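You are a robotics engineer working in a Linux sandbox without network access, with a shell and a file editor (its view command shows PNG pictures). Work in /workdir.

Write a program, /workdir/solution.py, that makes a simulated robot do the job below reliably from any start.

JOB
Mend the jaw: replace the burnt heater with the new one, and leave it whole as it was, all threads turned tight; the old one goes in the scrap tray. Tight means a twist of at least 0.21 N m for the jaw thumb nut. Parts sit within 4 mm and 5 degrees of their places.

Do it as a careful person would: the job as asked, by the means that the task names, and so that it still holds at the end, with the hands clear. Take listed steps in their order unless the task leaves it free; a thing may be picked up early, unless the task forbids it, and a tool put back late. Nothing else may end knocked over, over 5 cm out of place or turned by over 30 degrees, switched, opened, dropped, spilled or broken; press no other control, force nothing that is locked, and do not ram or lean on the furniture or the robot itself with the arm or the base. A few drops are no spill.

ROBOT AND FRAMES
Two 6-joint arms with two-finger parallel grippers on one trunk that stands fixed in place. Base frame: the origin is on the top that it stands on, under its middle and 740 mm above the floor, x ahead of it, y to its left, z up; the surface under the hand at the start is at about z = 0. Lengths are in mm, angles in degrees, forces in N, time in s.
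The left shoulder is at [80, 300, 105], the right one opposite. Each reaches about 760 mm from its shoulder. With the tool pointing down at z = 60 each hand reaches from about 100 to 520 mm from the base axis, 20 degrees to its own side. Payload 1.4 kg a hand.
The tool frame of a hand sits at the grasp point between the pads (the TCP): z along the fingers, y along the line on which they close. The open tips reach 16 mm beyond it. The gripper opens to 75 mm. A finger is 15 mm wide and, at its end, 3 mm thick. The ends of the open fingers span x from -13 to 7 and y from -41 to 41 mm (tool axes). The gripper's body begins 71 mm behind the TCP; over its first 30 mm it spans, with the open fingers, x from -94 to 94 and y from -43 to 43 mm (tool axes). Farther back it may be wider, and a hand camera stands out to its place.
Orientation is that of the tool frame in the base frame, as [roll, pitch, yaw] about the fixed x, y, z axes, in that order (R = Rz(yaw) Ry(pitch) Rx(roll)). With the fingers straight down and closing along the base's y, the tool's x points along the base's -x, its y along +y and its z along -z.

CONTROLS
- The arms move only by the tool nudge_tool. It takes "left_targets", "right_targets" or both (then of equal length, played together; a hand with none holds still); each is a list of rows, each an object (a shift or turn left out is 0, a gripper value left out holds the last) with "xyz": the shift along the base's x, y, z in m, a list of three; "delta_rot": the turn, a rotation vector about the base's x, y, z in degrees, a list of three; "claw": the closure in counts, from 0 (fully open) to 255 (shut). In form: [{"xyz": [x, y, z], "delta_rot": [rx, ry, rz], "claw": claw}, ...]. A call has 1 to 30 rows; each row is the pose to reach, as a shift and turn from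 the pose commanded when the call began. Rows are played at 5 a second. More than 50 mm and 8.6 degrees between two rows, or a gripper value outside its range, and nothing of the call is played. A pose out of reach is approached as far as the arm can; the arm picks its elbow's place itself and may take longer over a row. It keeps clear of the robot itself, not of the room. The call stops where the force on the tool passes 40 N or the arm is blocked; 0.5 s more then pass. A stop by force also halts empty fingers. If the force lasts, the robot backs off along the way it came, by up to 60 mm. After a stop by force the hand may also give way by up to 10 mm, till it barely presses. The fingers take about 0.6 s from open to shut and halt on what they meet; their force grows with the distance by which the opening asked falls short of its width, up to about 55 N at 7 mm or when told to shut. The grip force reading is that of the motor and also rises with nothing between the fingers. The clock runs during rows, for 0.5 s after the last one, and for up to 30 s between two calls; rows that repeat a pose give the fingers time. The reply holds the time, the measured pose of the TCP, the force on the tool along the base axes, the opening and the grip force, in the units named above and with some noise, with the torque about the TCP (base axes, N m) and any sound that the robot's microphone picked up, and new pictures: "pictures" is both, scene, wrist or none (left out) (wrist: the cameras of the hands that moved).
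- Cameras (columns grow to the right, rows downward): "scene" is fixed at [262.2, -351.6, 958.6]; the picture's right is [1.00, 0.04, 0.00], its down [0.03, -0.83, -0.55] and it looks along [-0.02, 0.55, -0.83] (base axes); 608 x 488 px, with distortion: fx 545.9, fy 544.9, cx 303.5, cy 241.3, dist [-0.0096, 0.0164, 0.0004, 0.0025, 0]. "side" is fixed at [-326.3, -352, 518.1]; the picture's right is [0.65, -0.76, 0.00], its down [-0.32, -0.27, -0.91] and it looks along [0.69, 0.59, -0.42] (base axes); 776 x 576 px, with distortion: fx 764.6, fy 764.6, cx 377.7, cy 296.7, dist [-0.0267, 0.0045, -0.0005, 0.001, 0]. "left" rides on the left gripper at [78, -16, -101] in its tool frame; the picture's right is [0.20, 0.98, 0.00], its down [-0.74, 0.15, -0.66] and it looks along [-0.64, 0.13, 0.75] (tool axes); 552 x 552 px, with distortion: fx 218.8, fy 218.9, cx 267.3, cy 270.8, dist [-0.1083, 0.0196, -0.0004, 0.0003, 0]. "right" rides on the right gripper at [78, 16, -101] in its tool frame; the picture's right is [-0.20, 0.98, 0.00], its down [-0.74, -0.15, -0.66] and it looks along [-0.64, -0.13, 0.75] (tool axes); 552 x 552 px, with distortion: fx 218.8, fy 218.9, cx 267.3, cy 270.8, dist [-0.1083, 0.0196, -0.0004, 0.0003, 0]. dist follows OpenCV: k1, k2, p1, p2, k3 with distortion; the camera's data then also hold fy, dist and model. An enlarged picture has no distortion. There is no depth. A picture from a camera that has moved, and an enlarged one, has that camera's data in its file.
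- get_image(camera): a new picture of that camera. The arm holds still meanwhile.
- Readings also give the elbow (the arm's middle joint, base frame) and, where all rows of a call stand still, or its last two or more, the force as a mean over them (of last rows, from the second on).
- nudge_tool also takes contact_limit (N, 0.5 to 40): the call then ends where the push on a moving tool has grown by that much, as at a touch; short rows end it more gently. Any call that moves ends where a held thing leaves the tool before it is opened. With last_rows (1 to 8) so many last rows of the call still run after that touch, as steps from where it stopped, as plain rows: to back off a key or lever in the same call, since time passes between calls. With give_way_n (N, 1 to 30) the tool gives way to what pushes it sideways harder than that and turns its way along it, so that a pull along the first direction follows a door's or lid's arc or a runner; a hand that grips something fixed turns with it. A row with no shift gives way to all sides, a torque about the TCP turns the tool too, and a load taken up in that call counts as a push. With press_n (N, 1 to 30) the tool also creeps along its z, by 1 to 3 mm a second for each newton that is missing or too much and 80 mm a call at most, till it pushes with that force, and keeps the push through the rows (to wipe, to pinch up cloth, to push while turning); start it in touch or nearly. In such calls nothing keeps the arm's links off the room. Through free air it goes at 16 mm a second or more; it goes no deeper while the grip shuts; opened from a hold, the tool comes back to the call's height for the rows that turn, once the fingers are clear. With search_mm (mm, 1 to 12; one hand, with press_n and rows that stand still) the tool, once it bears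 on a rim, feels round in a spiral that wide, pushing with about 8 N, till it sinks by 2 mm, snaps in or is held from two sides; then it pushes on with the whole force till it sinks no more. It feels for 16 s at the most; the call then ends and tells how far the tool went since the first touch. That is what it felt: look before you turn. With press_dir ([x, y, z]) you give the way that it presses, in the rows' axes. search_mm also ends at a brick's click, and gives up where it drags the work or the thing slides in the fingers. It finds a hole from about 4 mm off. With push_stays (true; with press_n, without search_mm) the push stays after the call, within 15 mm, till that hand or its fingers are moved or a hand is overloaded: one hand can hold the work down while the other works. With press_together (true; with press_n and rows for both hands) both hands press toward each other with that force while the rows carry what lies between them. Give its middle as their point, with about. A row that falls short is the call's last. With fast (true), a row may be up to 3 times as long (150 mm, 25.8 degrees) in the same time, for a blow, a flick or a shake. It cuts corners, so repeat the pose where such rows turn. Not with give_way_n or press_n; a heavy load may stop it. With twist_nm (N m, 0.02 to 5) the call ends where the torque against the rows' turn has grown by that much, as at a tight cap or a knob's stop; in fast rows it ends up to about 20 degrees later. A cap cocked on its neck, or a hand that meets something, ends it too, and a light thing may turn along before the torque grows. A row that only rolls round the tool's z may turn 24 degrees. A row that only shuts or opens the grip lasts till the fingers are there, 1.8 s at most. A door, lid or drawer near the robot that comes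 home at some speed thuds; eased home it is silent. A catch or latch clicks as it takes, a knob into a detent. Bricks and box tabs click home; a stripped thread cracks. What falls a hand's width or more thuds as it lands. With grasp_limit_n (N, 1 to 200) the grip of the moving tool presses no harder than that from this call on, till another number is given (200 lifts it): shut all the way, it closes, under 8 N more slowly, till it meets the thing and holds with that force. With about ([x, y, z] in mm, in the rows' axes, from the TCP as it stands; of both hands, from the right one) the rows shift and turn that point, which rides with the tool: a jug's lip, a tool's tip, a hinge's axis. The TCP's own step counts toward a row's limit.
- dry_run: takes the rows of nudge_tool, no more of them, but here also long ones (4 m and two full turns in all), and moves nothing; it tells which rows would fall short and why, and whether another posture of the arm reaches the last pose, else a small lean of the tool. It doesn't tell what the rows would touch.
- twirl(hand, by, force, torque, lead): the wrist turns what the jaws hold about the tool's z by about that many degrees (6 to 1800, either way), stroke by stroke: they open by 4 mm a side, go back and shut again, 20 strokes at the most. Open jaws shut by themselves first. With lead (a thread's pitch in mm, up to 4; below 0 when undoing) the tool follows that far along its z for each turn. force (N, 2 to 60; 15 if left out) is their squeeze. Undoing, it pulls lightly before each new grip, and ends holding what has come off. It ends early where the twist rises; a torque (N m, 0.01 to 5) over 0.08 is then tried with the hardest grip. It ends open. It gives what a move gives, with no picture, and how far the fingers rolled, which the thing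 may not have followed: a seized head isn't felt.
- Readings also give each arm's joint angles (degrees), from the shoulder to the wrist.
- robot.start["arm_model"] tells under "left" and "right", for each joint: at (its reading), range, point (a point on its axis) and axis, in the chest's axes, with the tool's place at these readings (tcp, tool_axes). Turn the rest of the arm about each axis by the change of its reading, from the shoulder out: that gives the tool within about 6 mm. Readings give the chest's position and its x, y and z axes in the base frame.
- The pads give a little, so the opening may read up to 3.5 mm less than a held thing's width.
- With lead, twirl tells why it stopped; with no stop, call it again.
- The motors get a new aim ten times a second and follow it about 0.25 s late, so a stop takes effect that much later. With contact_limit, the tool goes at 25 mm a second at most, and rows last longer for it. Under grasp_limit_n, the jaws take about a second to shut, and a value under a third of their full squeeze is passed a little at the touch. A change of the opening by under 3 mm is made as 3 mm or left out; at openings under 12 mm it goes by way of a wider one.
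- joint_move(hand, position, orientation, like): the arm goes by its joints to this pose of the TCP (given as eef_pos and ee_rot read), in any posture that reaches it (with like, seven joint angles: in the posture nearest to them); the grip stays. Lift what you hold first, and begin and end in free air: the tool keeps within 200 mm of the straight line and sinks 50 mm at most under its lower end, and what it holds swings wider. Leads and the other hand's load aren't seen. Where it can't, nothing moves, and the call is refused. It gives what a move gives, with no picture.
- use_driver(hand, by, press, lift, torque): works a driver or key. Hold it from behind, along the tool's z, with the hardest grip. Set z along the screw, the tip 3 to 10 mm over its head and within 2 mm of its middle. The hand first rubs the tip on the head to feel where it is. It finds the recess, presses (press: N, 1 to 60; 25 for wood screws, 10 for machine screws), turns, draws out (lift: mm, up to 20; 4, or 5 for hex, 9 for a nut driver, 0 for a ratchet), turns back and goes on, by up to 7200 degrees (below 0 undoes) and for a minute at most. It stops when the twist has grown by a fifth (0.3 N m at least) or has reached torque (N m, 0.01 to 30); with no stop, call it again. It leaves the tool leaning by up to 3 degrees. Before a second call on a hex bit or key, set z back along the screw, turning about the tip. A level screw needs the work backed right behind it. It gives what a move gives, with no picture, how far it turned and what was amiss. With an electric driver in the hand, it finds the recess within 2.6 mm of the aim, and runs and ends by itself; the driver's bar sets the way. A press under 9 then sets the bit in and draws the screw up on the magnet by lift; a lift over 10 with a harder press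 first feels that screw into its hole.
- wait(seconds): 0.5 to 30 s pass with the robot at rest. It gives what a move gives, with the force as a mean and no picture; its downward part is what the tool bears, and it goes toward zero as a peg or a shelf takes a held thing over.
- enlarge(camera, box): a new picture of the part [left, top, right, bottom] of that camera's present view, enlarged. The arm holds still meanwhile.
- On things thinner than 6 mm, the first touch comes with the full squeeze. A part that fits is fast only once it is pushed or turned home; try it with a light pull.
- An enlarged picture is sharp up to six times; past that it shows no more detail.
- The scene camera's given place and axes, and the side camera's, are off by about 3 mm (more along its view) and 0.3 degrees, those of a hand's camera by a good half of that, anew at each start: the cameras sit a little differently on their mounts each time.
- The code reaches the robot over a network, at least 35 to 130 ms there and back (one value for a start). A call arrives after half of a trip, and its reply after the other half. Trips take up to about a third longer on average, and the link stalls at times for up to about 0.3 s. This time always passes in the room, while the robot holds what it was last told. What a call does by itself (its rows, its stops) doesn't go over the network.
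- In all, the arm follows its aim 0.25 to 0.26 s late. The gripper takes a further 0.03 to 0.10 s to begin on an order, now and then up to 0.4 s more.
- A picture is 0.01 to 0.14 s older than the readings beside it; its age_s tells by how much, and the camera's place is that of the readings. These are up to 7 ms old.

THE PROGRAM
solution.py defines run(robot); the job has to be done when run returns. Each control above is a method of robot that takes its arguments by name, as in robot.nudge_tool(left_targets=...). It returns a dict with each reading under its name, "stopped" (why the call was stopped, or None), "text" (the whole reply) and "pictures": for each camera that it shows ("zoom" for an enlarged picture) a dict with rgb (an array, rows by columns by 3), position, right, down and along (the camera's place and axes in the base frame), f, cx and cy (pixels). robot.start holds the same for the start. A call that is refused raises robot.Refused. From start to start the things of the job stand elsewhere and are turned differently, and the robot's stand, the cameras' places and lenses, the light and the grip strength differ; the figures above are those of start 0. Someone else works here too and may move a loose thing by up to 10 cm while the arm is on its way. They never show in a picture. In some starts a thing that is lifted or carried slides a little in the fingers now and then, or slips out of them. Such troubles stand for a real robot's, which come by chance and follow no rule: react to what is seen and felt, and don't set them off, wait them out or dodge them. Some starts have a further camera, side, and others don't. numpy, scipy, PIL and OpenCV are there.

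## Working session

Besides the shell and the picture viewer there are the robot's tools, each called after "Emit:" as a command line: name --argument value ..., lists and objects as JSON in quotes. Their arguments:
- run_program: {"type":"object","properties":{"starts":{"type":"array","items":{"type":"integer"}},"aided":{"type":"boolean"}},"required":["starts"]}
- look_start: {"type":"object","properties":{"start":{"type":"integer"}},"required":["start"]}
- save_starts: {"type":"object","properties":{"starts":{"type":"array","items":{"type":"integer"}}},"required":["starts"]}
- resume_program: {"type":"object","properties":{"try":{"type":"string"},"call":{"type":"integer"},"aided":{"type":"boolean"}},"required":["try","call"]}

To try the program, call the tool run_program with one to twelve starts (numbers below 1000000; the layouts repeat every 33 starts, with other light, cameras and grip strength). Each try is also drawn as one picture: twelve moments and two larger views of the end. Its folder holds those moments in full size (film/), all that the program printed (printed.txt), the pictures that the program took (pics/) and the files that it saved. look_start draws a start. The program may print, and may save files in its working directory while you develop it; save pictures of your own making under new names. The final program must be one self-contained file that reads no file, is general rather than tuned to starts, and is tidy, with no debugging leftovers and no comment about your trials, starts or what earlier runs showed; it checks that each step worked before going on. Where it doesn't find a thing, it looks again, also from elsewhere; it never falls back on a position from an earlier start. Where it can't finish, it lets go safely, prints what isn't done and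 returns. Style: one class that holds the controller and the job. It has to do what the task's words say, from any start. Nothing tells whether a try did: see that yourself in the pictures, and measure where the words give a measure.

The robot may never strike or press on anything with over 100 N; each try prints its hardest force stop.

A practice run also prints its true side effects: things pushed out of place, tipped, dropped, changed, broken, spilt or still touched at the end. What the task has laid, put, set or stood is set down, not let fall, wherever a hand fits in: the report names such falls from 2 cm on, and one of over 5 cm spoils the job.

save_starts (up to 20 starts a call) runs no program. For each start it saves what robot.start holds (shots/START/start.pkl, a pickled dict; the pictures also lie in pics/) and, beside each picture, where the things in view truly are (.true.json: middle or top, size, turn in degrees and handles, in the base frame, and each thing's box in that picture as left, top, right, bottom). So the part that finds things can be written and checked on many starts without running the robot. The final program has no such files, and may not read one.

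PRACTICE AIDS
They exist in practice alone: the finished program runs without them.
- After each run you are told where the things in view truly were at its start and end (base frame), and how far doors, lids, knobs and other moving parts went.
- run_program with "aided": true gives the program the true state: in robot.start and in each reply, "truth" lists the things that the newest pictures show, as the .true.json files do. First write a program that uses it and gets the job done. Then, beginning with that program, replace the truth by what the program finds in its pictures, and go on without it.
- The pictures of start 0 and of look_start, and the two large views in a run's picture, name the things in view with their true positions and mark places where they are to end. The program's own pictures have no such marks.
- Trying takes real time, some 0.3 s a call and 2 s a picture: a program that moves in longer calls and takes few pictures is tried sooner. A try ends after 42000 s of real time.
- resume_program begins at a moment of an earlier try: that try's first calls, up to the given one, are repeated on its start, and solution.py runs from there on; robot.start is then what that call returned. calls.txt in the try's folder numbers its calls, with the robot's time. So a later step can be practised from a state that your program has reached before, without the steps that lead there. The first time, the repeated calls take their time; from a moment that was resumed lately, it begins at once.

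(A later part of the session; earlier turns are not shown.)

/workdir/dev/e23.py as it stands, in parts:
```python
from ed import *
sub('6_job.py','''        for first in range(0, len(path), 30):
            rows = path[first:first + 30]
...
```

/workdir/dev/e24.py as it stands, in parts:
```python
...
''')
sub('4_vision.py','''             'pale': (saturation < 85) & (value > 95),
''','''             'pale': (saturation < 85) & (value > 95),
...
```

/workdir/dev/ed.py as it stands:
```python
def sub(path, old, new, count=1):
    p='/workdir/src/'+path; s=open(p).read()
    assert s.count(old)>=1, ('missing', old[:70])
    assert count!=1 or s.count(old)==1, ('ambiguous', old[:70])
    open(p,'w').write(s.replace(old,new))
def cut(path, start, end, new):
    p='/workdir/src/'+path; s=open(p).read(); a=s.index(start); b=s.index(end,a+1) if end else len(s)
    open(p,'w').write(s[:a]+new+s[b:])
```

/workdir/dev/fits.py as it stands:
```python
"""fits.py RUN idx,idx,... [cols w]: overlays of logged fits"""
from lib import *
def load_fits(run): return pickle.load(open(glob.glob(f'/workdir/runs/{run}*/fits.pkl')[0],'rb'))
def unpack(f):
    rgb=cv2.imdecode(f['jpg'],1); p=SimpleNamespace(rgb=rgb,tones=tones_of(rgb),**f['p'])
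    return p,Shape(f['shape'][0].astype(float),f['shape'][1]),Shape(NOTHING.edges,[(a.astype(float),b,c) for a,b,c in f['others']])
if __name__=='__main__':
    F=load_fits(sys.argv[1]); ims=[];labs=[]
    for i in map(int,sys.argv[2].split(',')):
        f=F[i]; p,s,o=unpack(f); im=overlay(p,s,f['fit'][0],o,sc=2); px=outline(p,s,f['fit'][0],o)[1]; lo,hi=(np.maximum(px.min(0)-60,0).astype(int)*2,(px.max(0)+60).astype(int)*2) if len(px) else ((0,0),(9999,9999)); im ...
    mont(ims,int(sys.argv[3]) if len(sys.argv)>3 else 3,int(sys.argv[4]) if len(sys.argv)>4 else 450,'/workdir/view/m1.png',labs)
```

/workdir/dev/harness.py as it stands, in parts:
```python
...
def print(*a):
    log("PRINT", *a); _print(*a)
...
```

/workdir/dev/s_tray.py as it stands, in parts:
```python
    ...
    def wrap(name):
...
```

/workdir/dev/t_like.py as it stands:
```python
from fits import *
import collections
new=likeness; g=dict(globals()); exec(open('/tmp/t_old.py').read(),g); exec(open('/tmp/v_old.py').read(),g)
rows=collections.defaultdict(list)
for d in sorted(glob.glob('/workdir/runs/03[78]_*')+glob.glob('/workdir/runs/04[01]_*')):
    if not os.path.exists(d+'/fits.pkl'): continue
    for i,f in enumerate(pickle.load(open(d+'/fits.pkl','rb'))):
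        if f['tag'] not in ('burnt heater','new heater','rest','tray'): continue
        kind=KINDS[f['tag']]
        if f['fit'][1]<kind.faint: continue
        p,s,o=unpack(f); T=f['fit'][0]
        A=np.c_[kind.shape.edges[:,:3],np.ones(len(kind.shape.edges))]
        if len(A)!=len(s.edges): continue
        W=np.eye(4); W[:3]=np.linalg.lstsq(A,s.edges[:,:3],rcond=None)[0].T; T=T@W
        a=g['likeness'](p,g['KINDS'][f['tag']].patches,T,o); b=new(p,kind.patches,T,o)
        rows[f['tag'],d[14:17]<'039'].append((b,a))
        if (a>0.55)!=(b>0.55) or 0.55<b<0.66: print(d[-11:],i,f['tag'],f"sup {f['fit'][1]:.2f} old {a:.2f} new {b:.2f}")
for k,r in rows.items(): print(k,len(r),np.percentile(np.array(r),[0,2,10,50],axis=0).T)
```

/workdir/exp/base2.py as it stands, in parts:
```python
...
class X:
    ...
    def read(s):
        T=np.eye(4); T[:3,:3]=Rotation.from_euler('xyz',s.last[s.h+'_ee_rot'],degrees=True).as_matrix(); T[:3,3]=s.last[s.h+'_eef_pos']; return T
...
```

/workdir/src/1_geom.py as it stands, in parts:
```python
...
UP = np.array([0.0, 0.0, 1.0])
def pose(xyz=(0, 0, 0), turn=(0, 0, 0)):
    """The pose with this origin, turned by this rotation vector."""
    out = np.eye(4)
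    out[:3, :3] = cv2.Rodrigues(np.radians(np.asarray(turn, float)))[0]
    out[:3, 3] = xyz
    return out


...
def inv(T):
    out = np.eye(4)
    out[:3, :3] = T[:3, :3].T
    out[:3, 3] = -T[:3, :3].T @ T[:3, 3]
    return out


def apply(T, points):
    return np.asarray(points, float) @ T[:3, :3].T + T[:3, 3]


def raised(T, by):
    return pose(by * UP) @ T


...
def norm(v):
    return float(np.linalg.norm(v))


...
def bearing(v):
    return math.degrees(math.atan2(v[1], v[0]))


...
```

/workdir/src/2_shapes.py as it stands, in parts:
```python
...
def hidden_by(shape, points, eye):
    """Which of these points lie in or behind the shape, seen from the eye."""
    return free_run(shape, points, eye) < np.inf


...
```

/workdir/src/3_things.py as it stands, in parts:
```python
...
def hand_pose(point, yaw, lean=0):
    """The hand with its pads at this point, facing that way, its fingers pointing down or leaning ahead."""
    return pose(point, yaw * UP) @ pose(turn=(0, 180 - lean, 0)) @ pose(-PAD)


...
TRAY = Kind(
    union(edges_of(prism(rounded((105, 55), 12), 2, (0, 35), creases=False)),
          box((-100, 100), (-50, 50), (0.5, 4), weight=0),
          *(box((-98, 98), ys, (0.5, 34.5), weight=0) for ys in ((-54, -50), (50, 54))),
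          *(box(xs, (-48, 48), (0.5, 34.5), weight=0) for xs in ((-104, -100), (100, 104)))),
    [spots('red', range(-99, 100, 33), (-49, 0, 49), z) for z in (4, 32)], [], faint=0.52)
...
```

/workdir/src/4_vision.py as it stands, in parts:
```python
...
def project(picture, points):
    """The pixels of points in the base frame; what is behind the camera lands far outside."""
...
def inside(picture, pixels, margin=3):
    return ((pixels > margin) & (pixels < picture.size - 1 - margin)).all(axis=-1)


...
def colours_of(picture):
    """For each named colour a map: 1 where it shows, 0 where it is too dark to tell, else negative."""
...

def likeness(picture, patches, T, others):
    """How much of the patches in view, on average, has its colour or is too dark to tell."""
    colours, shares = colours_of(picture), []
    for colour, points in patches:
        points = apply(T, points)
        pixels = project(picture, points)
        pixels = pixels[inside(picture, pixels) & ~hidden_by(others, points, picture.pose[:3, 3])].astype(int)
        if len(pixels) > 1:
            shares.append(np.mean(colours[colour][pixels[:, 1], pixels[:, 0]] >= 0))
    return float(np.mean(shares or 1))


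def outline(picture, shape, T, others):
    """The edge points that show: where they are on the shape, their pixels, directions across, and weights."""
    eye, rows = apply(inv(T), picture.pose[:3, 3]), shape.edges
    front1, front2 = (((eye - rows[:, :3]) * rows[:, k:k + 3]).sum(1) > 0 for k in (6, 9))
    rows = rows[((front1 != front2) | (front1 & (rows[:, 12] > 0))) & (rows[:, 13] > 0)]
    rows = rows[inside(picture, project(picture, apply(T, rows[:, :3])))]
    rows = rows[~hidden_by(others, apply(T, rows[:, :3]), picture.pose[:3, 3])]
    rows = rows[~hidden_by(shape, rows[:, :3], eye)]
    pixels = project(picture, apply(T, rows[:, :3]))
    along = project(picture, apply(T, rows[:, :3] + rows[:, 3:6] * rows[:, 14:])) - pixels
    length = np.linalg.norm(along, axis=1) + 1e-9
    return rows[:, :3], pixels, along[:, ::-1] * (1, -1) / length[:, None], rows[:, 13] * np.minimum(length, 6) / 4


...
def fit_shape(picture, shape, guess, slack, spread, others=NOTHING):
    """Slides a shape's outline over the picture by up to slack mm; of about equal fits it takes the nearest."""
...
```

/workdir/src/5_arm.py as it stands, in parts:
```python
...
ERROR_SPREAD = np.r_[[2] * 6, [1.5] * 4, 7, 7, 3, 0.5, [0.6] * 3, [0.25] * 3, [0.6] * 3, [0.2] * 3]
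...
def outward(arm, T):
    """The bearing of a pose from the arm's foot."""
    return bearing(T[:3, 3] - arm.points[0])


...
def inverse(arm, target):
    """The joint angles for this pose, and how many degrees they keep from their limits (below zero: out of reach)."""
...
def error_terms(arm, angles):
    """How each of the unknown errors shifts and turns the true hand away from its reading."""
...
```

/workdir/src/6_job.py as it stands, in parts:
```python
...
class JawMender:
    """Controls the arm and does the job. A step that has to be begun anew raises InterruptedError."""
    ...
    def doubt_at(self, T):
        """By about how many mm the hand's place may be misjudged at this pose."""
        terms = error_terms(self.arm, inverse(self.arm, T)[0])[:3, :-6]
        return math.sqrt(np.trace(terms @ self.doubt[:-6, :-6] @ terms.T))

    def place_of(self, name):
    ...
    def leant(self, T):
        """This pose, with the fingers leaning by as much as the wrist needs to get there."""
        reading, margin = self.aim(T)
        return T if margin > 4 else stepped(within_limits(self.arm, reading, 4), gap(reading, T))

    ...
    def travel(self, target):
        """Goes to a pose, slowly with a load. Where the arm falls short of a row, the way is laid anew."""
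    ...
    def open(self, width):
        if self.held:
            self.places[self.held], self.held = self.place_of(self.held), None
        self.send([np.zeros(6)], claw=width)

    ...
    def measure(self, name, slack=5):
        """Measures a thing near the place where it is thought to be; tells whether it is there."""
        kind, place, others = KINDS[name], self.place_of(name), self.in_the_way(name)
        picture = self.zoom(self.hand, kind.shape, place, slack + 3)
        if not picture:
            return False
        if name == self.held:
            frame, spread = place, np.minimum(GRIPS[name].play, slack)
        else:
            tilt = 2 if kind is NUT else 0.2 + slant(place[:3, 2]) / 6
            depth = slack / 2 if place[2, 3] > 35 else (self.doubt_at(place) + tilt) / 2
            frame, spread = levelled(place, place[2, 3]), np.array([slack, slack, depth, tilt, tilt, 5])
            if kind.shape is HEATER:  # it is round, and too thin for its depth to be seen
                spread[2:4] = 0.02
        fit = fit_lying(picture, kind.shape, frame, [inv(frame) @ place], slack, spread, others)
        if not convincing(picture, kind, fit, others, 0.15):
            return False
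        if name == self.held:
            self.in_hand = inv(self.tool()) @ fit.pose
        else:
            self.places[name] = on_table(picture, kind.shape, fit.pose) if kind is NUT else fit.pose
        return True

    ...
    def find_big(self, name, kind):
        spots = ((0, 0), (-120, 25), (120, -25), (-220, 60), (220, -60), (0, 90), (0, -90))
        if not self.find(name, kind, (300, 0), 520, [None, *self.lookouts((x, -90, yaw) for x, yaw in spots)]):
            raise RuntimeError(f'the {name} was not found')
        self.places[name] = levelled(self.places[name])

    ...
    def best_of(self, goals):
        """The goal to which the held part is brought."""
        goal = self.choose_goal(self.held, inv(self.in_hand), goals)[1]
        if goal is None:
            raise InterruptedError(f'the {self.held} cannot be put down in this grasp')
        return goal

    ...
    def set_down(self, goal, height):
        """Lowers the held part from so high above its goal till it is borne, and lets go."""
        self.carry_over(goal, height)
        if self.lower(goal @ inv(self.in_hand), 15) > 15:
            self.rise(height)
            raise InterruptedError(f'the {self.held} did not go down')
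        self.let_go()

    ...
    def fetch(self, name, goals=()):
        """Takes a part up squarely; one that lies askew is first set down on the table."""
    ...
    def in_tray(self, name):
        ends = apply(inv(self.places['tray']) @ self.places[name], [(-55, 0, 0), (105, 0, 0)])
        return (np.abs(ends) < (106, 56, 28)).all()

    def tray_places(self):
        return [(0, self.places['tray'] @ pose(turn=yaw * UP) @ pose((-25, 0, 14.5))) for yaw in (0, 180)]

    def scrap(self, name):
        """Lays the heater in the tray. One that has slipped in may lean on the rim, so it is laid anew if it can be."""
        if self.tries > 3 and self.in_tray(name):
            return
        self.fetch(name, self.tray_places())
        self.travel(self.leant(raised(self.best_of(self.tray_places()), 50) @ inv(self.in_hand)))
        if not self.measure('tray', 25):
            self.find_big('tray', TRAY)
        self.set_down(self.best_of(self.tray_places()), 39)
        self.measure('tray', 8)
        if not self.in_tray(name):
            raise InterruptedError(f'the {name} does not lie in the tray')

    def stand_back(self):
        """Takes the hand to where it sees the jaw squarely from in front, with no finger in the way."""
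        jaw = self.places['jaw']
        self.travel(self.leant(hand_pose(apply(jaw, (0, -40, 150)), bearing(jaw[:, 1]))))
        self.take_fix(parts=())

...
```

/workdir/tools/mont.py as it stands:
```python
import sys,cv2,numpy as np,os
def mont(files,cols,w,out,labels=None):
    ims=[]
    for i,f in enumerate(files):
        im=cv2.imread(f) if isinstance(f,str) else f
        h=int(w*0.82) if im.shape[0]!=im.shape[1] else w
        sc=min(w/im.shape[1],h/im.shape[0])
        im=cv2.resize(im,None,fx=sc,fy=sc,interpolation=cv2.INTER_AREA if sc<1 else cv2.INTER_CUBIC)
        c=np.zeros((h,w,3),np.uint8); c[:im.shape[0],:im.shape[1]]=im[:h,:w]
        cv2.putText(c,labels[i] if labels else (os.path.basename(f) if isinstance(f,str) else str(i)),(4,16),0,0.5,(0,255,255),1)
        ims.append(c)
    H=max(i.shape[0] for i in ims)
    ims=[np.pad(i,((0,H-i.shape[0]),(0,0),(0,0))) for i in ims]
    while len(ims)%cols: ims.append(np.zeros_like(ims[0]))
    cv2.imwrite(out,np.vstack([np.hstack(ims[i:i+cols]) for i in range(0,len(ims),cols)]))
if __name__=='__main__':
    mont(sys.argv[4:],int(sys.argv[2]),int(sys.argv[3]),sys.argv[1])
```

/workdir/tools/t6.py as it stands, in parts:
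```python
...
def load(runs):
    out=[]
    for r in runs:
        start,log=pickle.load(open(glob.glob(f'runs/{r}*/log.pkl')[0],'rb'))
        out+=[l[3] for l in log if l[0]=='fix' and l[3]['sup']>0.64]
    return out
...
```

View /workdir/view/m1.png

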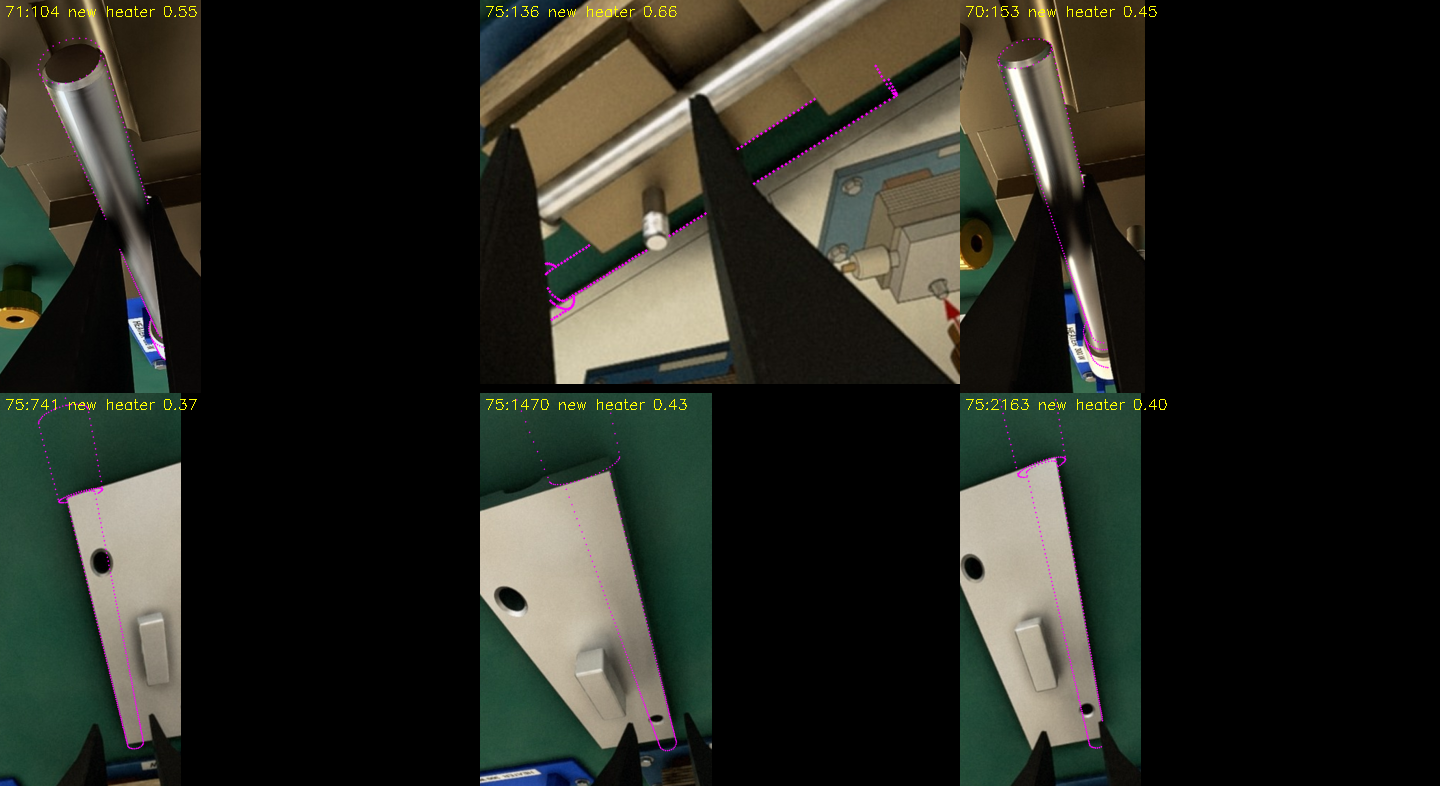

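```bash
cd /workdir/dev && cat > e25.py <<'EOF'
from ed import *
cut('4_vision.py','def likeness(','def outline(','''def likeness(picture, patches, T, others):
    """The share of the patches in view that has its colour, or is too dark to tell; each patch counts alike."""
    colours, alike, seen = colours_of(picture), 0, 0
    for colour, points in patches:
        points = apply(T, points)
        pixels = project(picture, points)
        pixels = pixels[inside(picture, pixels) & ~hidden_by(others, points, picture.pose[:3, 3])].astype(int)
        alike += np.sum(colours[colour][pixels[:, 1], pixels[:, 0]] >= 0) / len(points)
        seen += len(pixels) / len(points)
    return alike / seen if seen else 1.0


''')
sub('6_job.py','''            depth = slack / 2 if place[2, 3] > 35 else (self.doubt_at(place) + tilt) / 2
''','''            depth = slack / 2 if place[2, 3] > 35 or kind is TRAY else (self.doubt_at(place) + tilt) / 2
''')
cut('6_job.py','    def scrap(self','    def stand_back','''    def scrap(self, name):
        """Lays the heater in the tray. One that has slipped in may lean on the rim, so it is laid anew if it can be."""
        if self.tries:
            self.find_big('tray', TRAY)
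        if self.tries > 3 and self.in_tray(name):
            return
        self.fetch(name, self.tray_places())
        if not self.measure(name, 12):
            raise InterruptedError(f'the {name} sits askew in the fingers')
        self.travel(self.leant(raised(self.best_of(self.tray_places()), 50) @ inv(self.in_hand)))
        if not self.measure('tray', 25):
            self.find_big('tray', TRAY)
        self.set_down(self.best_of(self.tray_places()), 39)
        self.measure('tray', 8)
        if not self.in_tray(name):
            raise InterruptedError(f'the {name} does not lie in the tray')

''')
EOF
python3 e25.py && python3 t_like.py; cat > t_traydepth.py <<'EOF'
from fits import *
for d in sorted(glob.glob('/workdir/runs/03[78]_*')+glob.glob('/workdir/runs/041_*')):
    if not os.path.exists(d+'/fits.pkl'): continue
    out=[]
    for i,f in enumerate(pickle.load(open(d+'/fits.pkl','rb'))):
        if f['tag']!='tray' or f['slack']<20: continue
        p,s,o=unpack(f); sp=np.array(f['spread']); sp[2]=12.5
        fit=fit_shape(p,s,f['guess'],25,sp,o)
        out.append(f"{i}: s{f['fit'][1]:.2f} {(inv(f['guess'])@f['fit'][0])[:3,3].round()} -> s{fit.support:.2f} {(inv(f['guess'])@fit.pose)[:3,3].round()}")
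    sh=[l.strip() for l in open(d+'/trace.txt').read().split('== 4')[1].split('== 5')[0].split('\n') if '< short' in l][-1:]
    print(d[-11:],' | '.join(out),sh)
EOF
python3 t_traydepth.py
```

```text
037_start71 104 new heater sup 0.55 old 0.60 new 0.60
040_start70 153 new heater sup 0.45 old 0.56 new 0.55
040_start70 155 new heater sup 0.44 old 0.56 new 0.55
040_start70 157 new heater sup 0.45 old 0.56 new 0.55
040_start75 741 new heater sup 0.37 old 0.64 new 0.50
040_start75 742 new heater sup 0.40 old 0.64 new 0.50
040_start75 1065 new heater sup 0.43 old 0.64 new 0.50
040_start75 1066 new heater sup 0.42 old 0.64 new 0.50
040_start75 1142 new heater sup 0.38 old 0.60 new 0.46
040_start75 1143 new heater sup 0.39 old 0.64 new 0.50
040_start75 1393 new heater sup 0.40 old 0.64 new 0.50
040_start75 1394 new heater sup 0.39 old 0.64 new 0.50
040_start75 2163 new heater sup 0.40 old 0.60 new 0.49
/041_start2 82 burnt heater sup 0.52 old 0.87 new 0.50
/041_start2 83 burnt heater sup 0.50 old 0.87 new 0.57
/041_start2 87 burnt heater sup 0.46 old 0.87 new 0.50
/041_start3 132 burnt heater sup 0.34 old 0.87 new 0.59
/041_start3 135 burnt heater sup 0.37 old 0.87 new 0.50
/041_start4 108 burnt heater sup 0.55 old 0.87 new 0.50
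/041_start4 109 burnt heater sup 0.45 old 0.87 new 0.50
/041_start4 110 burnt heater sup 0.45 old 0.87 new 0.50
/041_start4 112 burnt heater sup 0.35 old 0.87 new 0.50
/041_start4 116 burnt heater sup 0.43 old 0.87 new 0.50
/041_start4 117 burnt heater sup 0.46 old 0.87 new 0.50
/041_start4 118 burnt heater sup 0.44 old 0.87 new 0.50
/041_start4 120 burnt heater sup 0.37 old 0.87 new 0.50
/041_start4 124 burnt heater sup 0.40 old 0.87 new 0.50
('burnt heater', True) 96 [[0.75 0.86 1.   1.  ]
 [0.86 0.87 0.87 1.  ]]
('tray', True) 45 [[0.86 0.86 0.96 1.  ]
 [0.86 0.86 0.96 1.  ]]
('rest', True) 48 [[0.75 0.75 0.82 0.91]
 [0.8  0.8  0.85 0.92]]
('new heater', True) 170 [[0.   0.5  0.81 1.  ]
 [0.   0.54 0.78 1.  ]]
('burnt heater', False) 129 [[0.5  0.5  0.58 1.  ]
 [0.8  0.87 0.87 1.  ]]
('tray', False) 28 [[0.89 0.89 0.96 1.  ]
 [0.89 0.89 0.96 1.  ]]
('rest', False) 14 [[0.81 0.81 0.83 0.91]
 [0.83 0.84 0.86 0.93]]
('new heater', False) 80 [[0.36 0.45 0.5  0.93]
 [0.45 0.55 0.64 0.91]]
037_start57 100: s0.82 [-2. -0.  2.] -> s0.80 [-2. -0.  2.] ['< short 0.32']
037_start65 95: s0.92 [-14.  -6.   0.] -> s0.89 [-13.  -6.   0.] ['< short -0.67']
037_start66 106: s0.91 [ 4. -2.  1.] -> s0.90 [ 4. -2.  1.] ['< short 1.47']
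037_start67 98: s0.90 [-0. -2.  4.] -> s0.87 [-0. -2.  4.] ['< short -2.51']
037_start68 143: s0.92 [-3.  4.  4.] -> s0.90 [-3.  4.  4.] ['< short -3.22']
037_start69 112: s0.87 [ 3. -3.  4.] -> s0.85 [ 3. -3.  4.] ['< short -1.8']
037_start70 131: s0.51 [-1. -4.  0.] -> s0.78 [ 1.  3. 13.] ['< short 10.28']
037_start71 92: s0.85 [4. 1. 1.] -> s0.85 [4. 1. 1.] ['< short -3.45']
037_start72 84: s0.43 [21.  1.  0.] -> s0.83 [10. -5. -7.] ['< short -9.57']
037_start73 88: s0.79 [0. 7. 3.] -> s0.77 [0. 7. 3.] ['< short 1.36']
037_start74 93: s0.87 [-1. -1.  2.] -> s0.85 [-1. -1.  2.] ['< short 0.64']
037_start75 117: s0.76 [ 9. -4. -1.] -> s0.82 [ 9. -5.  3.] ['< short 0.4']
038_start76 108: s0.80 [ 3. -2.  2.] -> s0.79 [ 3. -2.  2.] ['< short 2.58']
038_start77 113: s0.88 [2. 2. 1.] -> s0.88 [2. 2. 1.] ['< short 0.0']
038_start78 94: s0.87 [ 1. -2. -2.] -> s0.85 [ 1. -2. -2.] ['< short -2.04']
038_start79 112: s0.96 [ 2. -2. -1.] -> s0.94 [ 2. -2. -1.] ['< short -0.68']
038_start80 77: s0.82 [-0.  1.  5.] -> s0.86 [0. 1. 5.] ['< short -1.97']
038_start81 85: s0.81 [1. 8. 2.] -> s0.81 [1. 8. 2.] ['< short 0.65']
038_start83 99: s0.80 [-0.  2.  2.] -> s0.79 [3. 2. 2.] ['< short -0.22']
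038_start84 98: s0.79 [ 7. -2.  4.] -> s0.78 [ 7. -2.  4.] ['< short 2.12']
038_start85 79: s0.67 [-2.  1.  5.] -> s0.76 [-2. -0.  6.] ['< short -0.89']
038_start86 99: s0.89 [-7. -0.  4.] -> s0.87 [-7. -0.  4.] ['< short -2.61']
038_start87 141: s0.84 [-1. -3.  4.] -> s0.82 [-0. -3.  4.] ['< short -2.55']
038_start88 101: s0.92 [-0.  4.  1.] -> s0.91 [-1.  4.  1.] ['< short 1.3']
/041_start1 88: s0.88 [ 3. -7.  1.] -> s0.89 [ 3. -5.  4.] ['< short 1.01']
/041_start2 84: s0.92 [-5. -1.  0.] -> s0.91 [-3. -1. -2.] ['< short -4.42']
/041_start3  ['< short 3.09']
/041_start4 111: s0.68 [-5.  3.  4.] -> s0.72 [-8.  4.  8.] | 119: s0.62 [ 3. -3.  2.] -> s0.63 [-4. -2.  6.] | 130: s0.80 [16. -4.  1.] -> s0.80 [16. -4.  1.] ['< short 0.75']
/041_start5 89: s0.84 [-3.  5. -2.] -> s0.84 [-3.  5. -2.] ['< short 0.24']
/041_start6 124: s0.65 [-0. -5. -4.] -> s0.65 [-0. -4. -6.] ['< short -4.44']
/041_start7 112: s0.87 [ 3. -0.  3.] -> s0.85 [ 3. -0.  3.] ['< short -3.97']
041_start70 141: s0.62 [11.  8. -6.] -> s0.76 [ 2. -0. 14.] | 150: s0.52 [ 1. -7.  1.] -> s0.53 [ 1. -7.  1.] | 163: s0.09 [25. 11. -0.] -> s0.10 [22. 10. 14.] | 192: s0.53 [ 2.  6. -0.] -> s0.77 [-7. -2. 14.] | 199: s0.52 [-0. -0.  0.] -> s0.72 [-5. -8. 15.] | 228: s0.60 [ 3. -4. -0.] -> s0.86 [ 6.  4. 17.] | 235: s0.49 [-13.  -2.  -0.] -> s0.81 [ 8. 10. 14.] | 264: s0.59 [ 1.  5. -0.] -> s0.85 [-4. -4. 17.] ['< short 14.96']
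```

```bash
cd /workdir/dev && cat > t_doubt.py <<'EOF'
from lib import *
for d in sorted(glob.glob('/workdir/runs/03[78]_*')+glob.glob('/workdir/runs/041_start70')):
    try: st=pickle.load(open(d+'/ckpt_4.pkl','rb'))[1]
    except Exception as e: continue
    j=JawMender.__new__(JawMender); vars(j).update(st)
    t=j.places['tray']; T=hand_pose(t[:3,3]+65*UP,bearing(t[:,0]) if abs(wrap(bearing(t[:,0])-outward(j.arm,t)))<90 else bearing(t[:,0])+180)
    terms=error_terms(j.arm,inverse(j.arm,T)[0])[:3,:-6]
    print(d[-11:],j.hand[0],'doubt %.1f'%j.doubt_at(T),'sd',np.sqrt(np.diag(terms@j.doubt[:-6,:-6]@terms.T)).round(1),'z-scores',(j.errors/ERROR_SPREAD)[:20].round(1))
EOF
python3 t_doubt.py
```

```text
037_start57 r doubt 1.3 sd [1.2 0.6 0.2] z-scores [ 0.   0.4  0.2 -0.2  0.5 -1.  -0.6  0.1  0.   0.1  0.2 -0.7  0.1  0.3 -1.2 -0.1 -0.1 -0.5  1.  -0.1]
037_start65 l doubt 2.8 sd [0.9 0.6 2.6] z-scores [-0.3 -0.4  0.3 -1.  -0.7  0.8  0.1 -0.2  0.1  0.  -1.   0.9 -0.3 -0.3 -0.7 -0.   0.  -0.   0.1 -0.1]
037_start66 l doubt 2.4 sd [0.7 0.6 2.2] z-scores [-0.3  0.1  0.3 -0.5 -1.3  1.5 -0.3 -0.1  0.3  0.   0.7  0.8  0.  -0.3 -0.9  0.  -0.1  0.3  0.2 -0.2]
037_start67 r doubt 1.2 sd [1.  0.5 0.2] z-scores [-0.4  0.2  0.6  1.1 -1.1 -0.7 -0.3 -0.3  0.  -0.   0.9 -0.5 -0.2  0.1 -0.9  0.2  0.  -0.1  0.4 -0.2]
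037_start68 r doubt 1.0 sd [0.9 0.5 0.2] z-scores [-0.   0.3  0.1 -0.9 -0.7  0.7 -0.4 -0.3  0.1  0.  -0.7  0.  -0.4 -0.  -1.3 -0.   0.1 -0.3  0.1  0.1]
037_start69 r doubt 1.1 sd [1.  0.5 0.2] z-scores [ 0.2  0.1  0.2  0.2  0.8  0.2 -0.3  0.3  0.1  0.1  0.6  0.1 -0.2  0.  -0.4  0.3 -0.1 -0.9  0.1 -0.1]
037_start70 r doubt 1.1 sd [0.8 0.5 0.4] z-scores [-0.5  1.1  0.6 -1.2 -1.8  1.4 -1.4 -0.9  0.2  0.1 -2.5 -1.4 -0.6  0.5 -1.8  0.1  0.  -0.7 -0.   0.1]
037_start71 r doubt 1.3 sd [1.  0.8 0.2] z-scores [ 0.2  0.7 -0.2 -0.1  0.4  1.3 -0.5 -0.   0.1  0.2 -0.5 -0.5  0.2  0.3 -0.  -0.2 -0.1 -0.2 -0.1  0.2]
037_start72 l doubt 2.0 sd [0.6 0.7 1.7] z-scores [ 0.1 -1.5  0.2 -2.6 -0.2  0.8  1.8 -0.5  0.3 -0.1 -4.1 -0.4 -0.   0.2 -1.1  0.   0.1  0.   0.2 -0.1]
037_start73 r doubt 1.3 sd [1.2 0.5 0.2] z-scores [ 0.1  0.1  0.2 -1.1  0.5  1.7 -0.4 -0.   0.1  0.  -0.7  0.4  0.1 -0.1 -0.8  0.2  0.  -0.   0.7  0.2]
037_start74 l doubt 2.2 sd [0.7 0.5 2. ] z-scores [ 0.4 -0.1  0.1  1.   0.7 -0.3 -0.3  0.6  0.3  0.   2.6 -0.5 -0.5  0.1 -0.7 -0.1  0.1  0.1  0.3  0.1]
037_start75 r doubt 1.3 sd [1.1 0.7 0.1] z-scores [ 0.4  0.9 -0.6 -0.4  1.2  1.4 -0.6  0.5  0.2  0.3 -0.8  0.   0.5  0.1 -0.2 -0.1 -0.3 -0.4  0.5  0.2]
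038_start76 r doubt 1.2 sd [1.1 0.5 0.2] z-scores [-0.1  0.   0.5 -0.5 -0.4 -0.  -0.4  0.   0.2  0.2 -0.9  0.7  0.1 -0.3 -1.   0.  -0.  -0.1  1.3 -0. ]
038_start77 r doubt 1.2 sd [1.  0.5 0.2] z-scores [-0.1 -0.   0.2 -1.4 -0.3  0.2 -0.2 -0.2  0.1  0.  -1.2 -0.2 -0.1  0.  -0.9 -0.   0.  -0.7  0.7  0. ]
038_start78 r doubt 1.1 sd [0.8 0.7 0.3] z-scores [ 0.2  0.2 -0.2  2.6 -0.3  1.7 -0.1  0.8  0.9  0.   3.1 -0.7  0.1  0.3 -0.1 -0.1 -0.2 -0.2  0.1  0.2]
038_start79 l doubt 2.1 sd [0.8 0.5 1.9] z-scores [-0.2 -0.4  0.2 -1.6  0.1  0.4  0.1 -0.1  0.6  0.  -2.4  0.  -0.3  0.1 -0.8 -0.2 -0.1 -0.2  1.   0. ]
038_start80 r doubt 1.3 sd [1.1 0.6 0.2] z-scores [-0.1 -0.1  0.5  1.2  0.4 -0.6 -0.2  0.3  0.1  0.1  2.5  0.2 -0.2 -0.1 -1.3 -0.  -0.  -0.3 -0.5 -0.1]
038_start81 r doubt 1.3 sd [1.1 0.6 0.2] z-scores [ 0.6  0.2  0.3  1.3  2.1 -0.3 -0.4  0.2  0.   0.2  3.4  0.5 -0.2 -0.1 -1.1 -0.  -0.2 -0.4  0.4 -0. ]
038_start83 r doubt 1.2 sd [1.  0.6 0.2] z-scores [ 0.5  0.4 -0.   2.   1.3 -1.4 -0.4  0.4  0.3  0.1  2.7  1.1 -0.5 -0.4 -0.8  0.2  0.1 -0.  -0.1 -0.2]
038_start84 r doubt 1.1 sd [0.9 0.5 0.4] z-scores [-0.3  0.2  0.5  0.5 -0.4  0.1 -0.7  0.4  0.2 -0.1  0.3 -0.   0.2 -0.1 -1.1  0.4  0.  -1.1  1.1 -0.1]
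038_start85 r doubt 1.3 sd [1.2 0.5 0.2] z-scores [ 0.2  0.3  0.4  0.8  0.9 -0.7 -0.7  0.2  0.1  0.2  0.4  0.3 -0.4 -0.1 -1.5 -0.3 -0.1 -0.7  0.8  0. ]
038_start86 r doubt 1.3 sd [1.2 0.5 0.2] z-scores [-0.3  0.1  0.1 -0.6 -0.2  1.4 -0.4  0.1  0.3 -0.  -0.5 -0.3 -0.3  0.1 -1.4  0.   0.1 -0.4  0.3  0.2]
038_start87 r doubt 1.0 sd [0.8 0.5 0.2] z-scores [ 0.2  0.3  0.2 -1.   0.5 -1.8 -0.4 -0.5  0.4  0.1 -1.8  0.  -0.2  0.  -1.2  0.2  0.1 -0.5  0.6 -0.3]
038_start88 l doubt 2.3 sd [0.7 0.5 2.2] z-scores [-0.   0.1  0.2  1.1  0.3  1.3 -0.3  0.4  0.2 -0.   1.1  0.2  0.2 -0.1 -0.5  0.  -0.1 -0.4 -0.2 -0.2]
041_start70 r doubt 1.0 sd [0.8 0.5 0.4] z-scores [-0.5  1.4  0.5 -1.2 -1.8  1.4 -1.5 -1.   0.1  0.2 -2.6 -1.5 -0.5  0.5 -1.7  0.  -0.  -0.8 -0.1  0.2]
```

```bash
cd /workdir && for s in 037_start70 037_start72 038_start81; do echo $s; grep -B1 "< short" runs/$s/trace.txt | grep -v "^--" | sed 's/.*-> #[0-9]* t[0-9.]* //; s/ F\[.*//' | paste - - | head -24; grep "measure rest" runs/$s/trace.txt | cut -c1-200; done
```

```text
037_start70
J[  90.56 -115.64   29.01] z[ 0.45 -0.43] yaw -213.9	 < short -1.76
J[-91.7  -90.64  30.01] z[ 0.75 -0.02] yaw -168.1	 < short 0.34
J[-0.72  0.12 81.11] z[ 0.   -0.32] yaw -180.0	 < short -0.67
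J[ 177.98 -141.37   29.14] z[-0.17 -0.54] yaw 89.9	 < short -3.52
J[ 0.75  0.51 58.63] z[-9.68  0.01] yaw -180.4	 < short 0.46
J[-294.76   -7.77   34.24] z[-9.7 -0.5] yaw -178.2	 < short 10.28
J[217.51 -16.16  36.38] z[ 0.45 -0.1 ] yaw 0.4	 < short 0.76
J[ 4.21 -0.43 60.11] z[0.12 0.2 ] yaw 0.1	 < short 1.61
J[ 177.68 -140.99   27.06] z[-0.01 -1.29] yaw 89.8	 < short -1.34
J[ 0.01  0.17 80.02] z[0.02 0.24] yaw -180.1	 < short 0.31
J[ 102.6  -138.25   16.13] z[34.59 -4.26] yaw -6.9	 < short 0.1
J[  65.31 -181.11   16.55] z[32.89 -9.9 ] yaw -16.0	 < short 0.19
J[ 148.17 -188.65   18.72] z[-31.57  16.34] yaw -27.4	 < short -1.66
J[ 157.04 -183.96   21.74] z[ 28.07 -19.05] yaw -34.8	 < short 1.29
J[ 122.29 -171.16   23.04] z[-7.38 33.28] yaw -76.8	 < short -11.76
J[ 123.75 -161.16   30.76] z[-0.3  -0.74] yaw -18.9	 < short 0.92
J[ 46.15  19.92 106.22] z[0.13 0.38] yaw -179.3	 < short 1.3
J[-90.22 -89.62  30.51] z[-0.4   0.24] yaw -167.0	 < short 0.34
J[-44.3 -19.9 100.5] z[0.92 0.49] yaw -164.9	 < short 0.54
  measure rest True [fit 169 sup 0.68 len 380 d [-6.55 -1.36  1.81 -0.1  -0.12 -0.04]] like 0.83 shows 0.75 J [226.85 -17.28   1.81   0.02  -0.16   0.03] 
  measure rest True [fit 171 sup 0.66 len 408 d [ 0.02 -0.95 -0.21 -0.23 -0.23 -0.04]] like 1.00 shows 0.75 J [227.54 -17.94   1.61   0.02  -0.48  -0.02] 
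037_start72
J[ 91.03 -89.16  21.8 ] z[ 0.95 -0.76] yaw -165.7	 < short -5.72
J[-89.61 -89.65  25.83] z[ 0.37 -0.21] yaw -145.2	 < short -1.14
J[-0.11 -0.99 80.41] z[ 0.2  -0.16] yaw -179.7	 < short -0.81
J[-181.37 -166.75   30.34] z[-0.23 -0.33] yaw 89.8	 < short 0.22
J[ 2.85 -0.07 57.31] z[-19.74   0.44] yaw -180.3	 < short -0.44
J[-295.15   -9.43   12.76] z[-19.8   -0.88] yaw -177.6	 < short -9.57
J[217.67 -14.53  34.75] z[20.36 -0.4 ] yaw 0.1	 < short -1.15
J[-0.27 -0.36 55.74] z[19.81  0.2 ] yaw 0.5	 < short 0.24
J[-181.02 -167.96   31.71] z[-0.31 -0.92] yaw 90.0	 < short -0.38
J[ 0.38  0.28 80.6 ] z[0.33 0.11] yaw -179.8	 < short 0.06
J[ 94.39 -85.54  31.45] z[-0.8  0.4] yaw -165.8	 < short 1.25
J[ 45.21  20.07 100.93] z[-0.44  0.11] yaw -166.0	 < short -0.45
J[-89.26 -90.07  30.28] z[-0.5  -0.65] yaw -146.5	 < short 0.23
J[-45.8  -20.06 101.08] z[ 0.36 -0.01] yaw -146.7	 < short -0.86
  measure rest True [fit 102 sup 0.65 len 436 d [ 1.53  0.57  2.31 -0.08  0.17 -0.1 ]] like 0.80 shows 0.91 J [229.15 -17.62   2.31  -0.07  -0.17   0.08] 
  measure rest True [fit 104 sup 0.64 len 443 d [-0.05 -0.16  0.37 -0.18  0.34 -0.09]] like 0.80 shows 0.83 J [229.3  -17.54   2.68  -0.18  -0.54  -0.01] 
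038_start81
J[ 90.13 -89.51  29.62] z[ 0.84 -0.27] yaw -248.4	 < short -0.27
J[-88.35 -91.41  29.85] z[1.19 0.27] yaw -182.7	 < short -2.56
J[-0.06  0.64 80.73] z[ 0.33 -0.12] yaw -180.0	 < short -0.84
J[  -0.52 -142.23   30.01] z[-0.09 -0.43] yaw -269.7	 < short -0.49
J[ 0.86  0.15 59.63] z[-0.07 -0.06] yaw -180.6	 < short 1.34
J[-295.18  -10.28   27.04] z[-0.04 -0.19] yaw -178.5	 < short 0.65
J[221.41 -14.99  37.16] z[10.44  0.34] yaw 0.0	 < short 0.63
J[ 3.55 -0.21 59.3 ] z[10.94  0.04] yaw 0.3	 < short 1.1
J[  -1.1  -142.04   30.53] z[ 0.17 -0.37] yaw -269.9	 < short -0.91
J[ 0.21 -0.56 86.22] z[1.46 0.06] yaw -180.2	 < short -0.27
J[ 90.9  -88.07  30.64] z[-0.17 -0.29] yaw -248.4	 < short 0.81
J[ 47.56  20.   102.36] z[-0.08 -0.27] yaw -187.6	 < short -1.08
J[-90.08 -89.41  29.61] z[-0.58 -0.16] yaw -179.7	 < short -0.4
  measure rest True [fit 89 sup 0.72 len 389 d [ 6.93  0.36  1.77 -0.11 -0.13 -0.4 ]] like 0.93 shows 0.78 J [232.09 -18.08   1.77   0.02  -0.17  -0.23] 
  measure rest True [fit 91 sup 0.66 len 417 d [ 0.34  0.28  0.88 -0.09 -0.22  0.02]] like 0.92 shows 0.77 J [232.13 -17.64   2.65   0.11  -0.38  -0.2 ] 
```

```bash
cd /workdir/dev && sed -i 's/sp\[2\]=12.5/sp[2]=3.6/' t_traydepth.py && python3 t_traydepth.py | grep "start7[02]\|start85\|start4 "
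```

```text
037_start70 131: s0.51 [-1. -4.  0.] -> s0.77 [ 1.  3. 13.] ['< short 10.28']
037_start72 84: s0.43 [21.  1.  0.] -> s0.84 [10. -5. -7.] ['< short -9.57']
038_start85 79: s0.67 [-2.  1.  5.] -> s0.66 [-2.  1.  5.] ['< short -0.89']
/041_start4 111: s0.68 [-5.  3.  4.] -> s0.72 [ -3.  -4. -10.] | 119: s0.62 [ 3. -3.  2.] -> s0.65 [-8. -2.  5.] | 130: s0.80 [16. -4.  1.] -> s0.80 [16. -4.  1.] ['< short 0.75']
041_start70 141: s0.62 [11.  8. -6.] -> s0.68 [ 4. -0. 12.] | 150: s0.52 [ 1. -7.  1.] -> s0.53 [ 1. -7.  1.] | 163: s0.09 [25. 11. -0.] -> s0.09 [25. 12. -0.] | 192: s0.53 [ 2.  6. -0.] -> s0.62 [-10.  -3.  12.] | 199: s0.52 [-0. -0.  0.] -> s0.53 [ 1.  1. -2.] | 228: s0.60 [ 3. -4. -0.] -> s0.58 [ 4. -5. -2.] | 235: s0.49 [-13.  -2.  -0.] -> s0.60 [32.  2.  5.] | 264: s0.59 [ 1.  5. -0.] -> s0.58 [ 2.  7. -2.] ['< short 14.96']
```

```bash
cd /workdir/dev && cat > e26.py <<'EOF'
from ed import *
sub('6_job.py','''        """By about how many mm the hand's place may be misjudged at this pose."""
        terms = error_terms(self.arm, inverse(self.arm, T)[0])[:3, :-6]
        return math.sqrt(np.trace(terms @ self.doubt[:-6, :-6] @ terms.T))
''','''        """By about how many mm the hand's place may be misjudged at this pose; it is best known near the jaw."""
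        terms = error_terms(self.arm, inverse(self.arm, T)[0])[:3, :-6]
        away = norm((T - self.places.get('jaw', T))[:2, 3])
        return math.sqrt(np.trace(terms @ self.doubt[:-6, :-6] @ terms.T)) + max(away - 150, 0) / 25
''')
EOF
python3 e26.py; cd .. && ./mk tray - 0 4
```

```text
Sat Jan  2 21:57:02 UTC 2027
```

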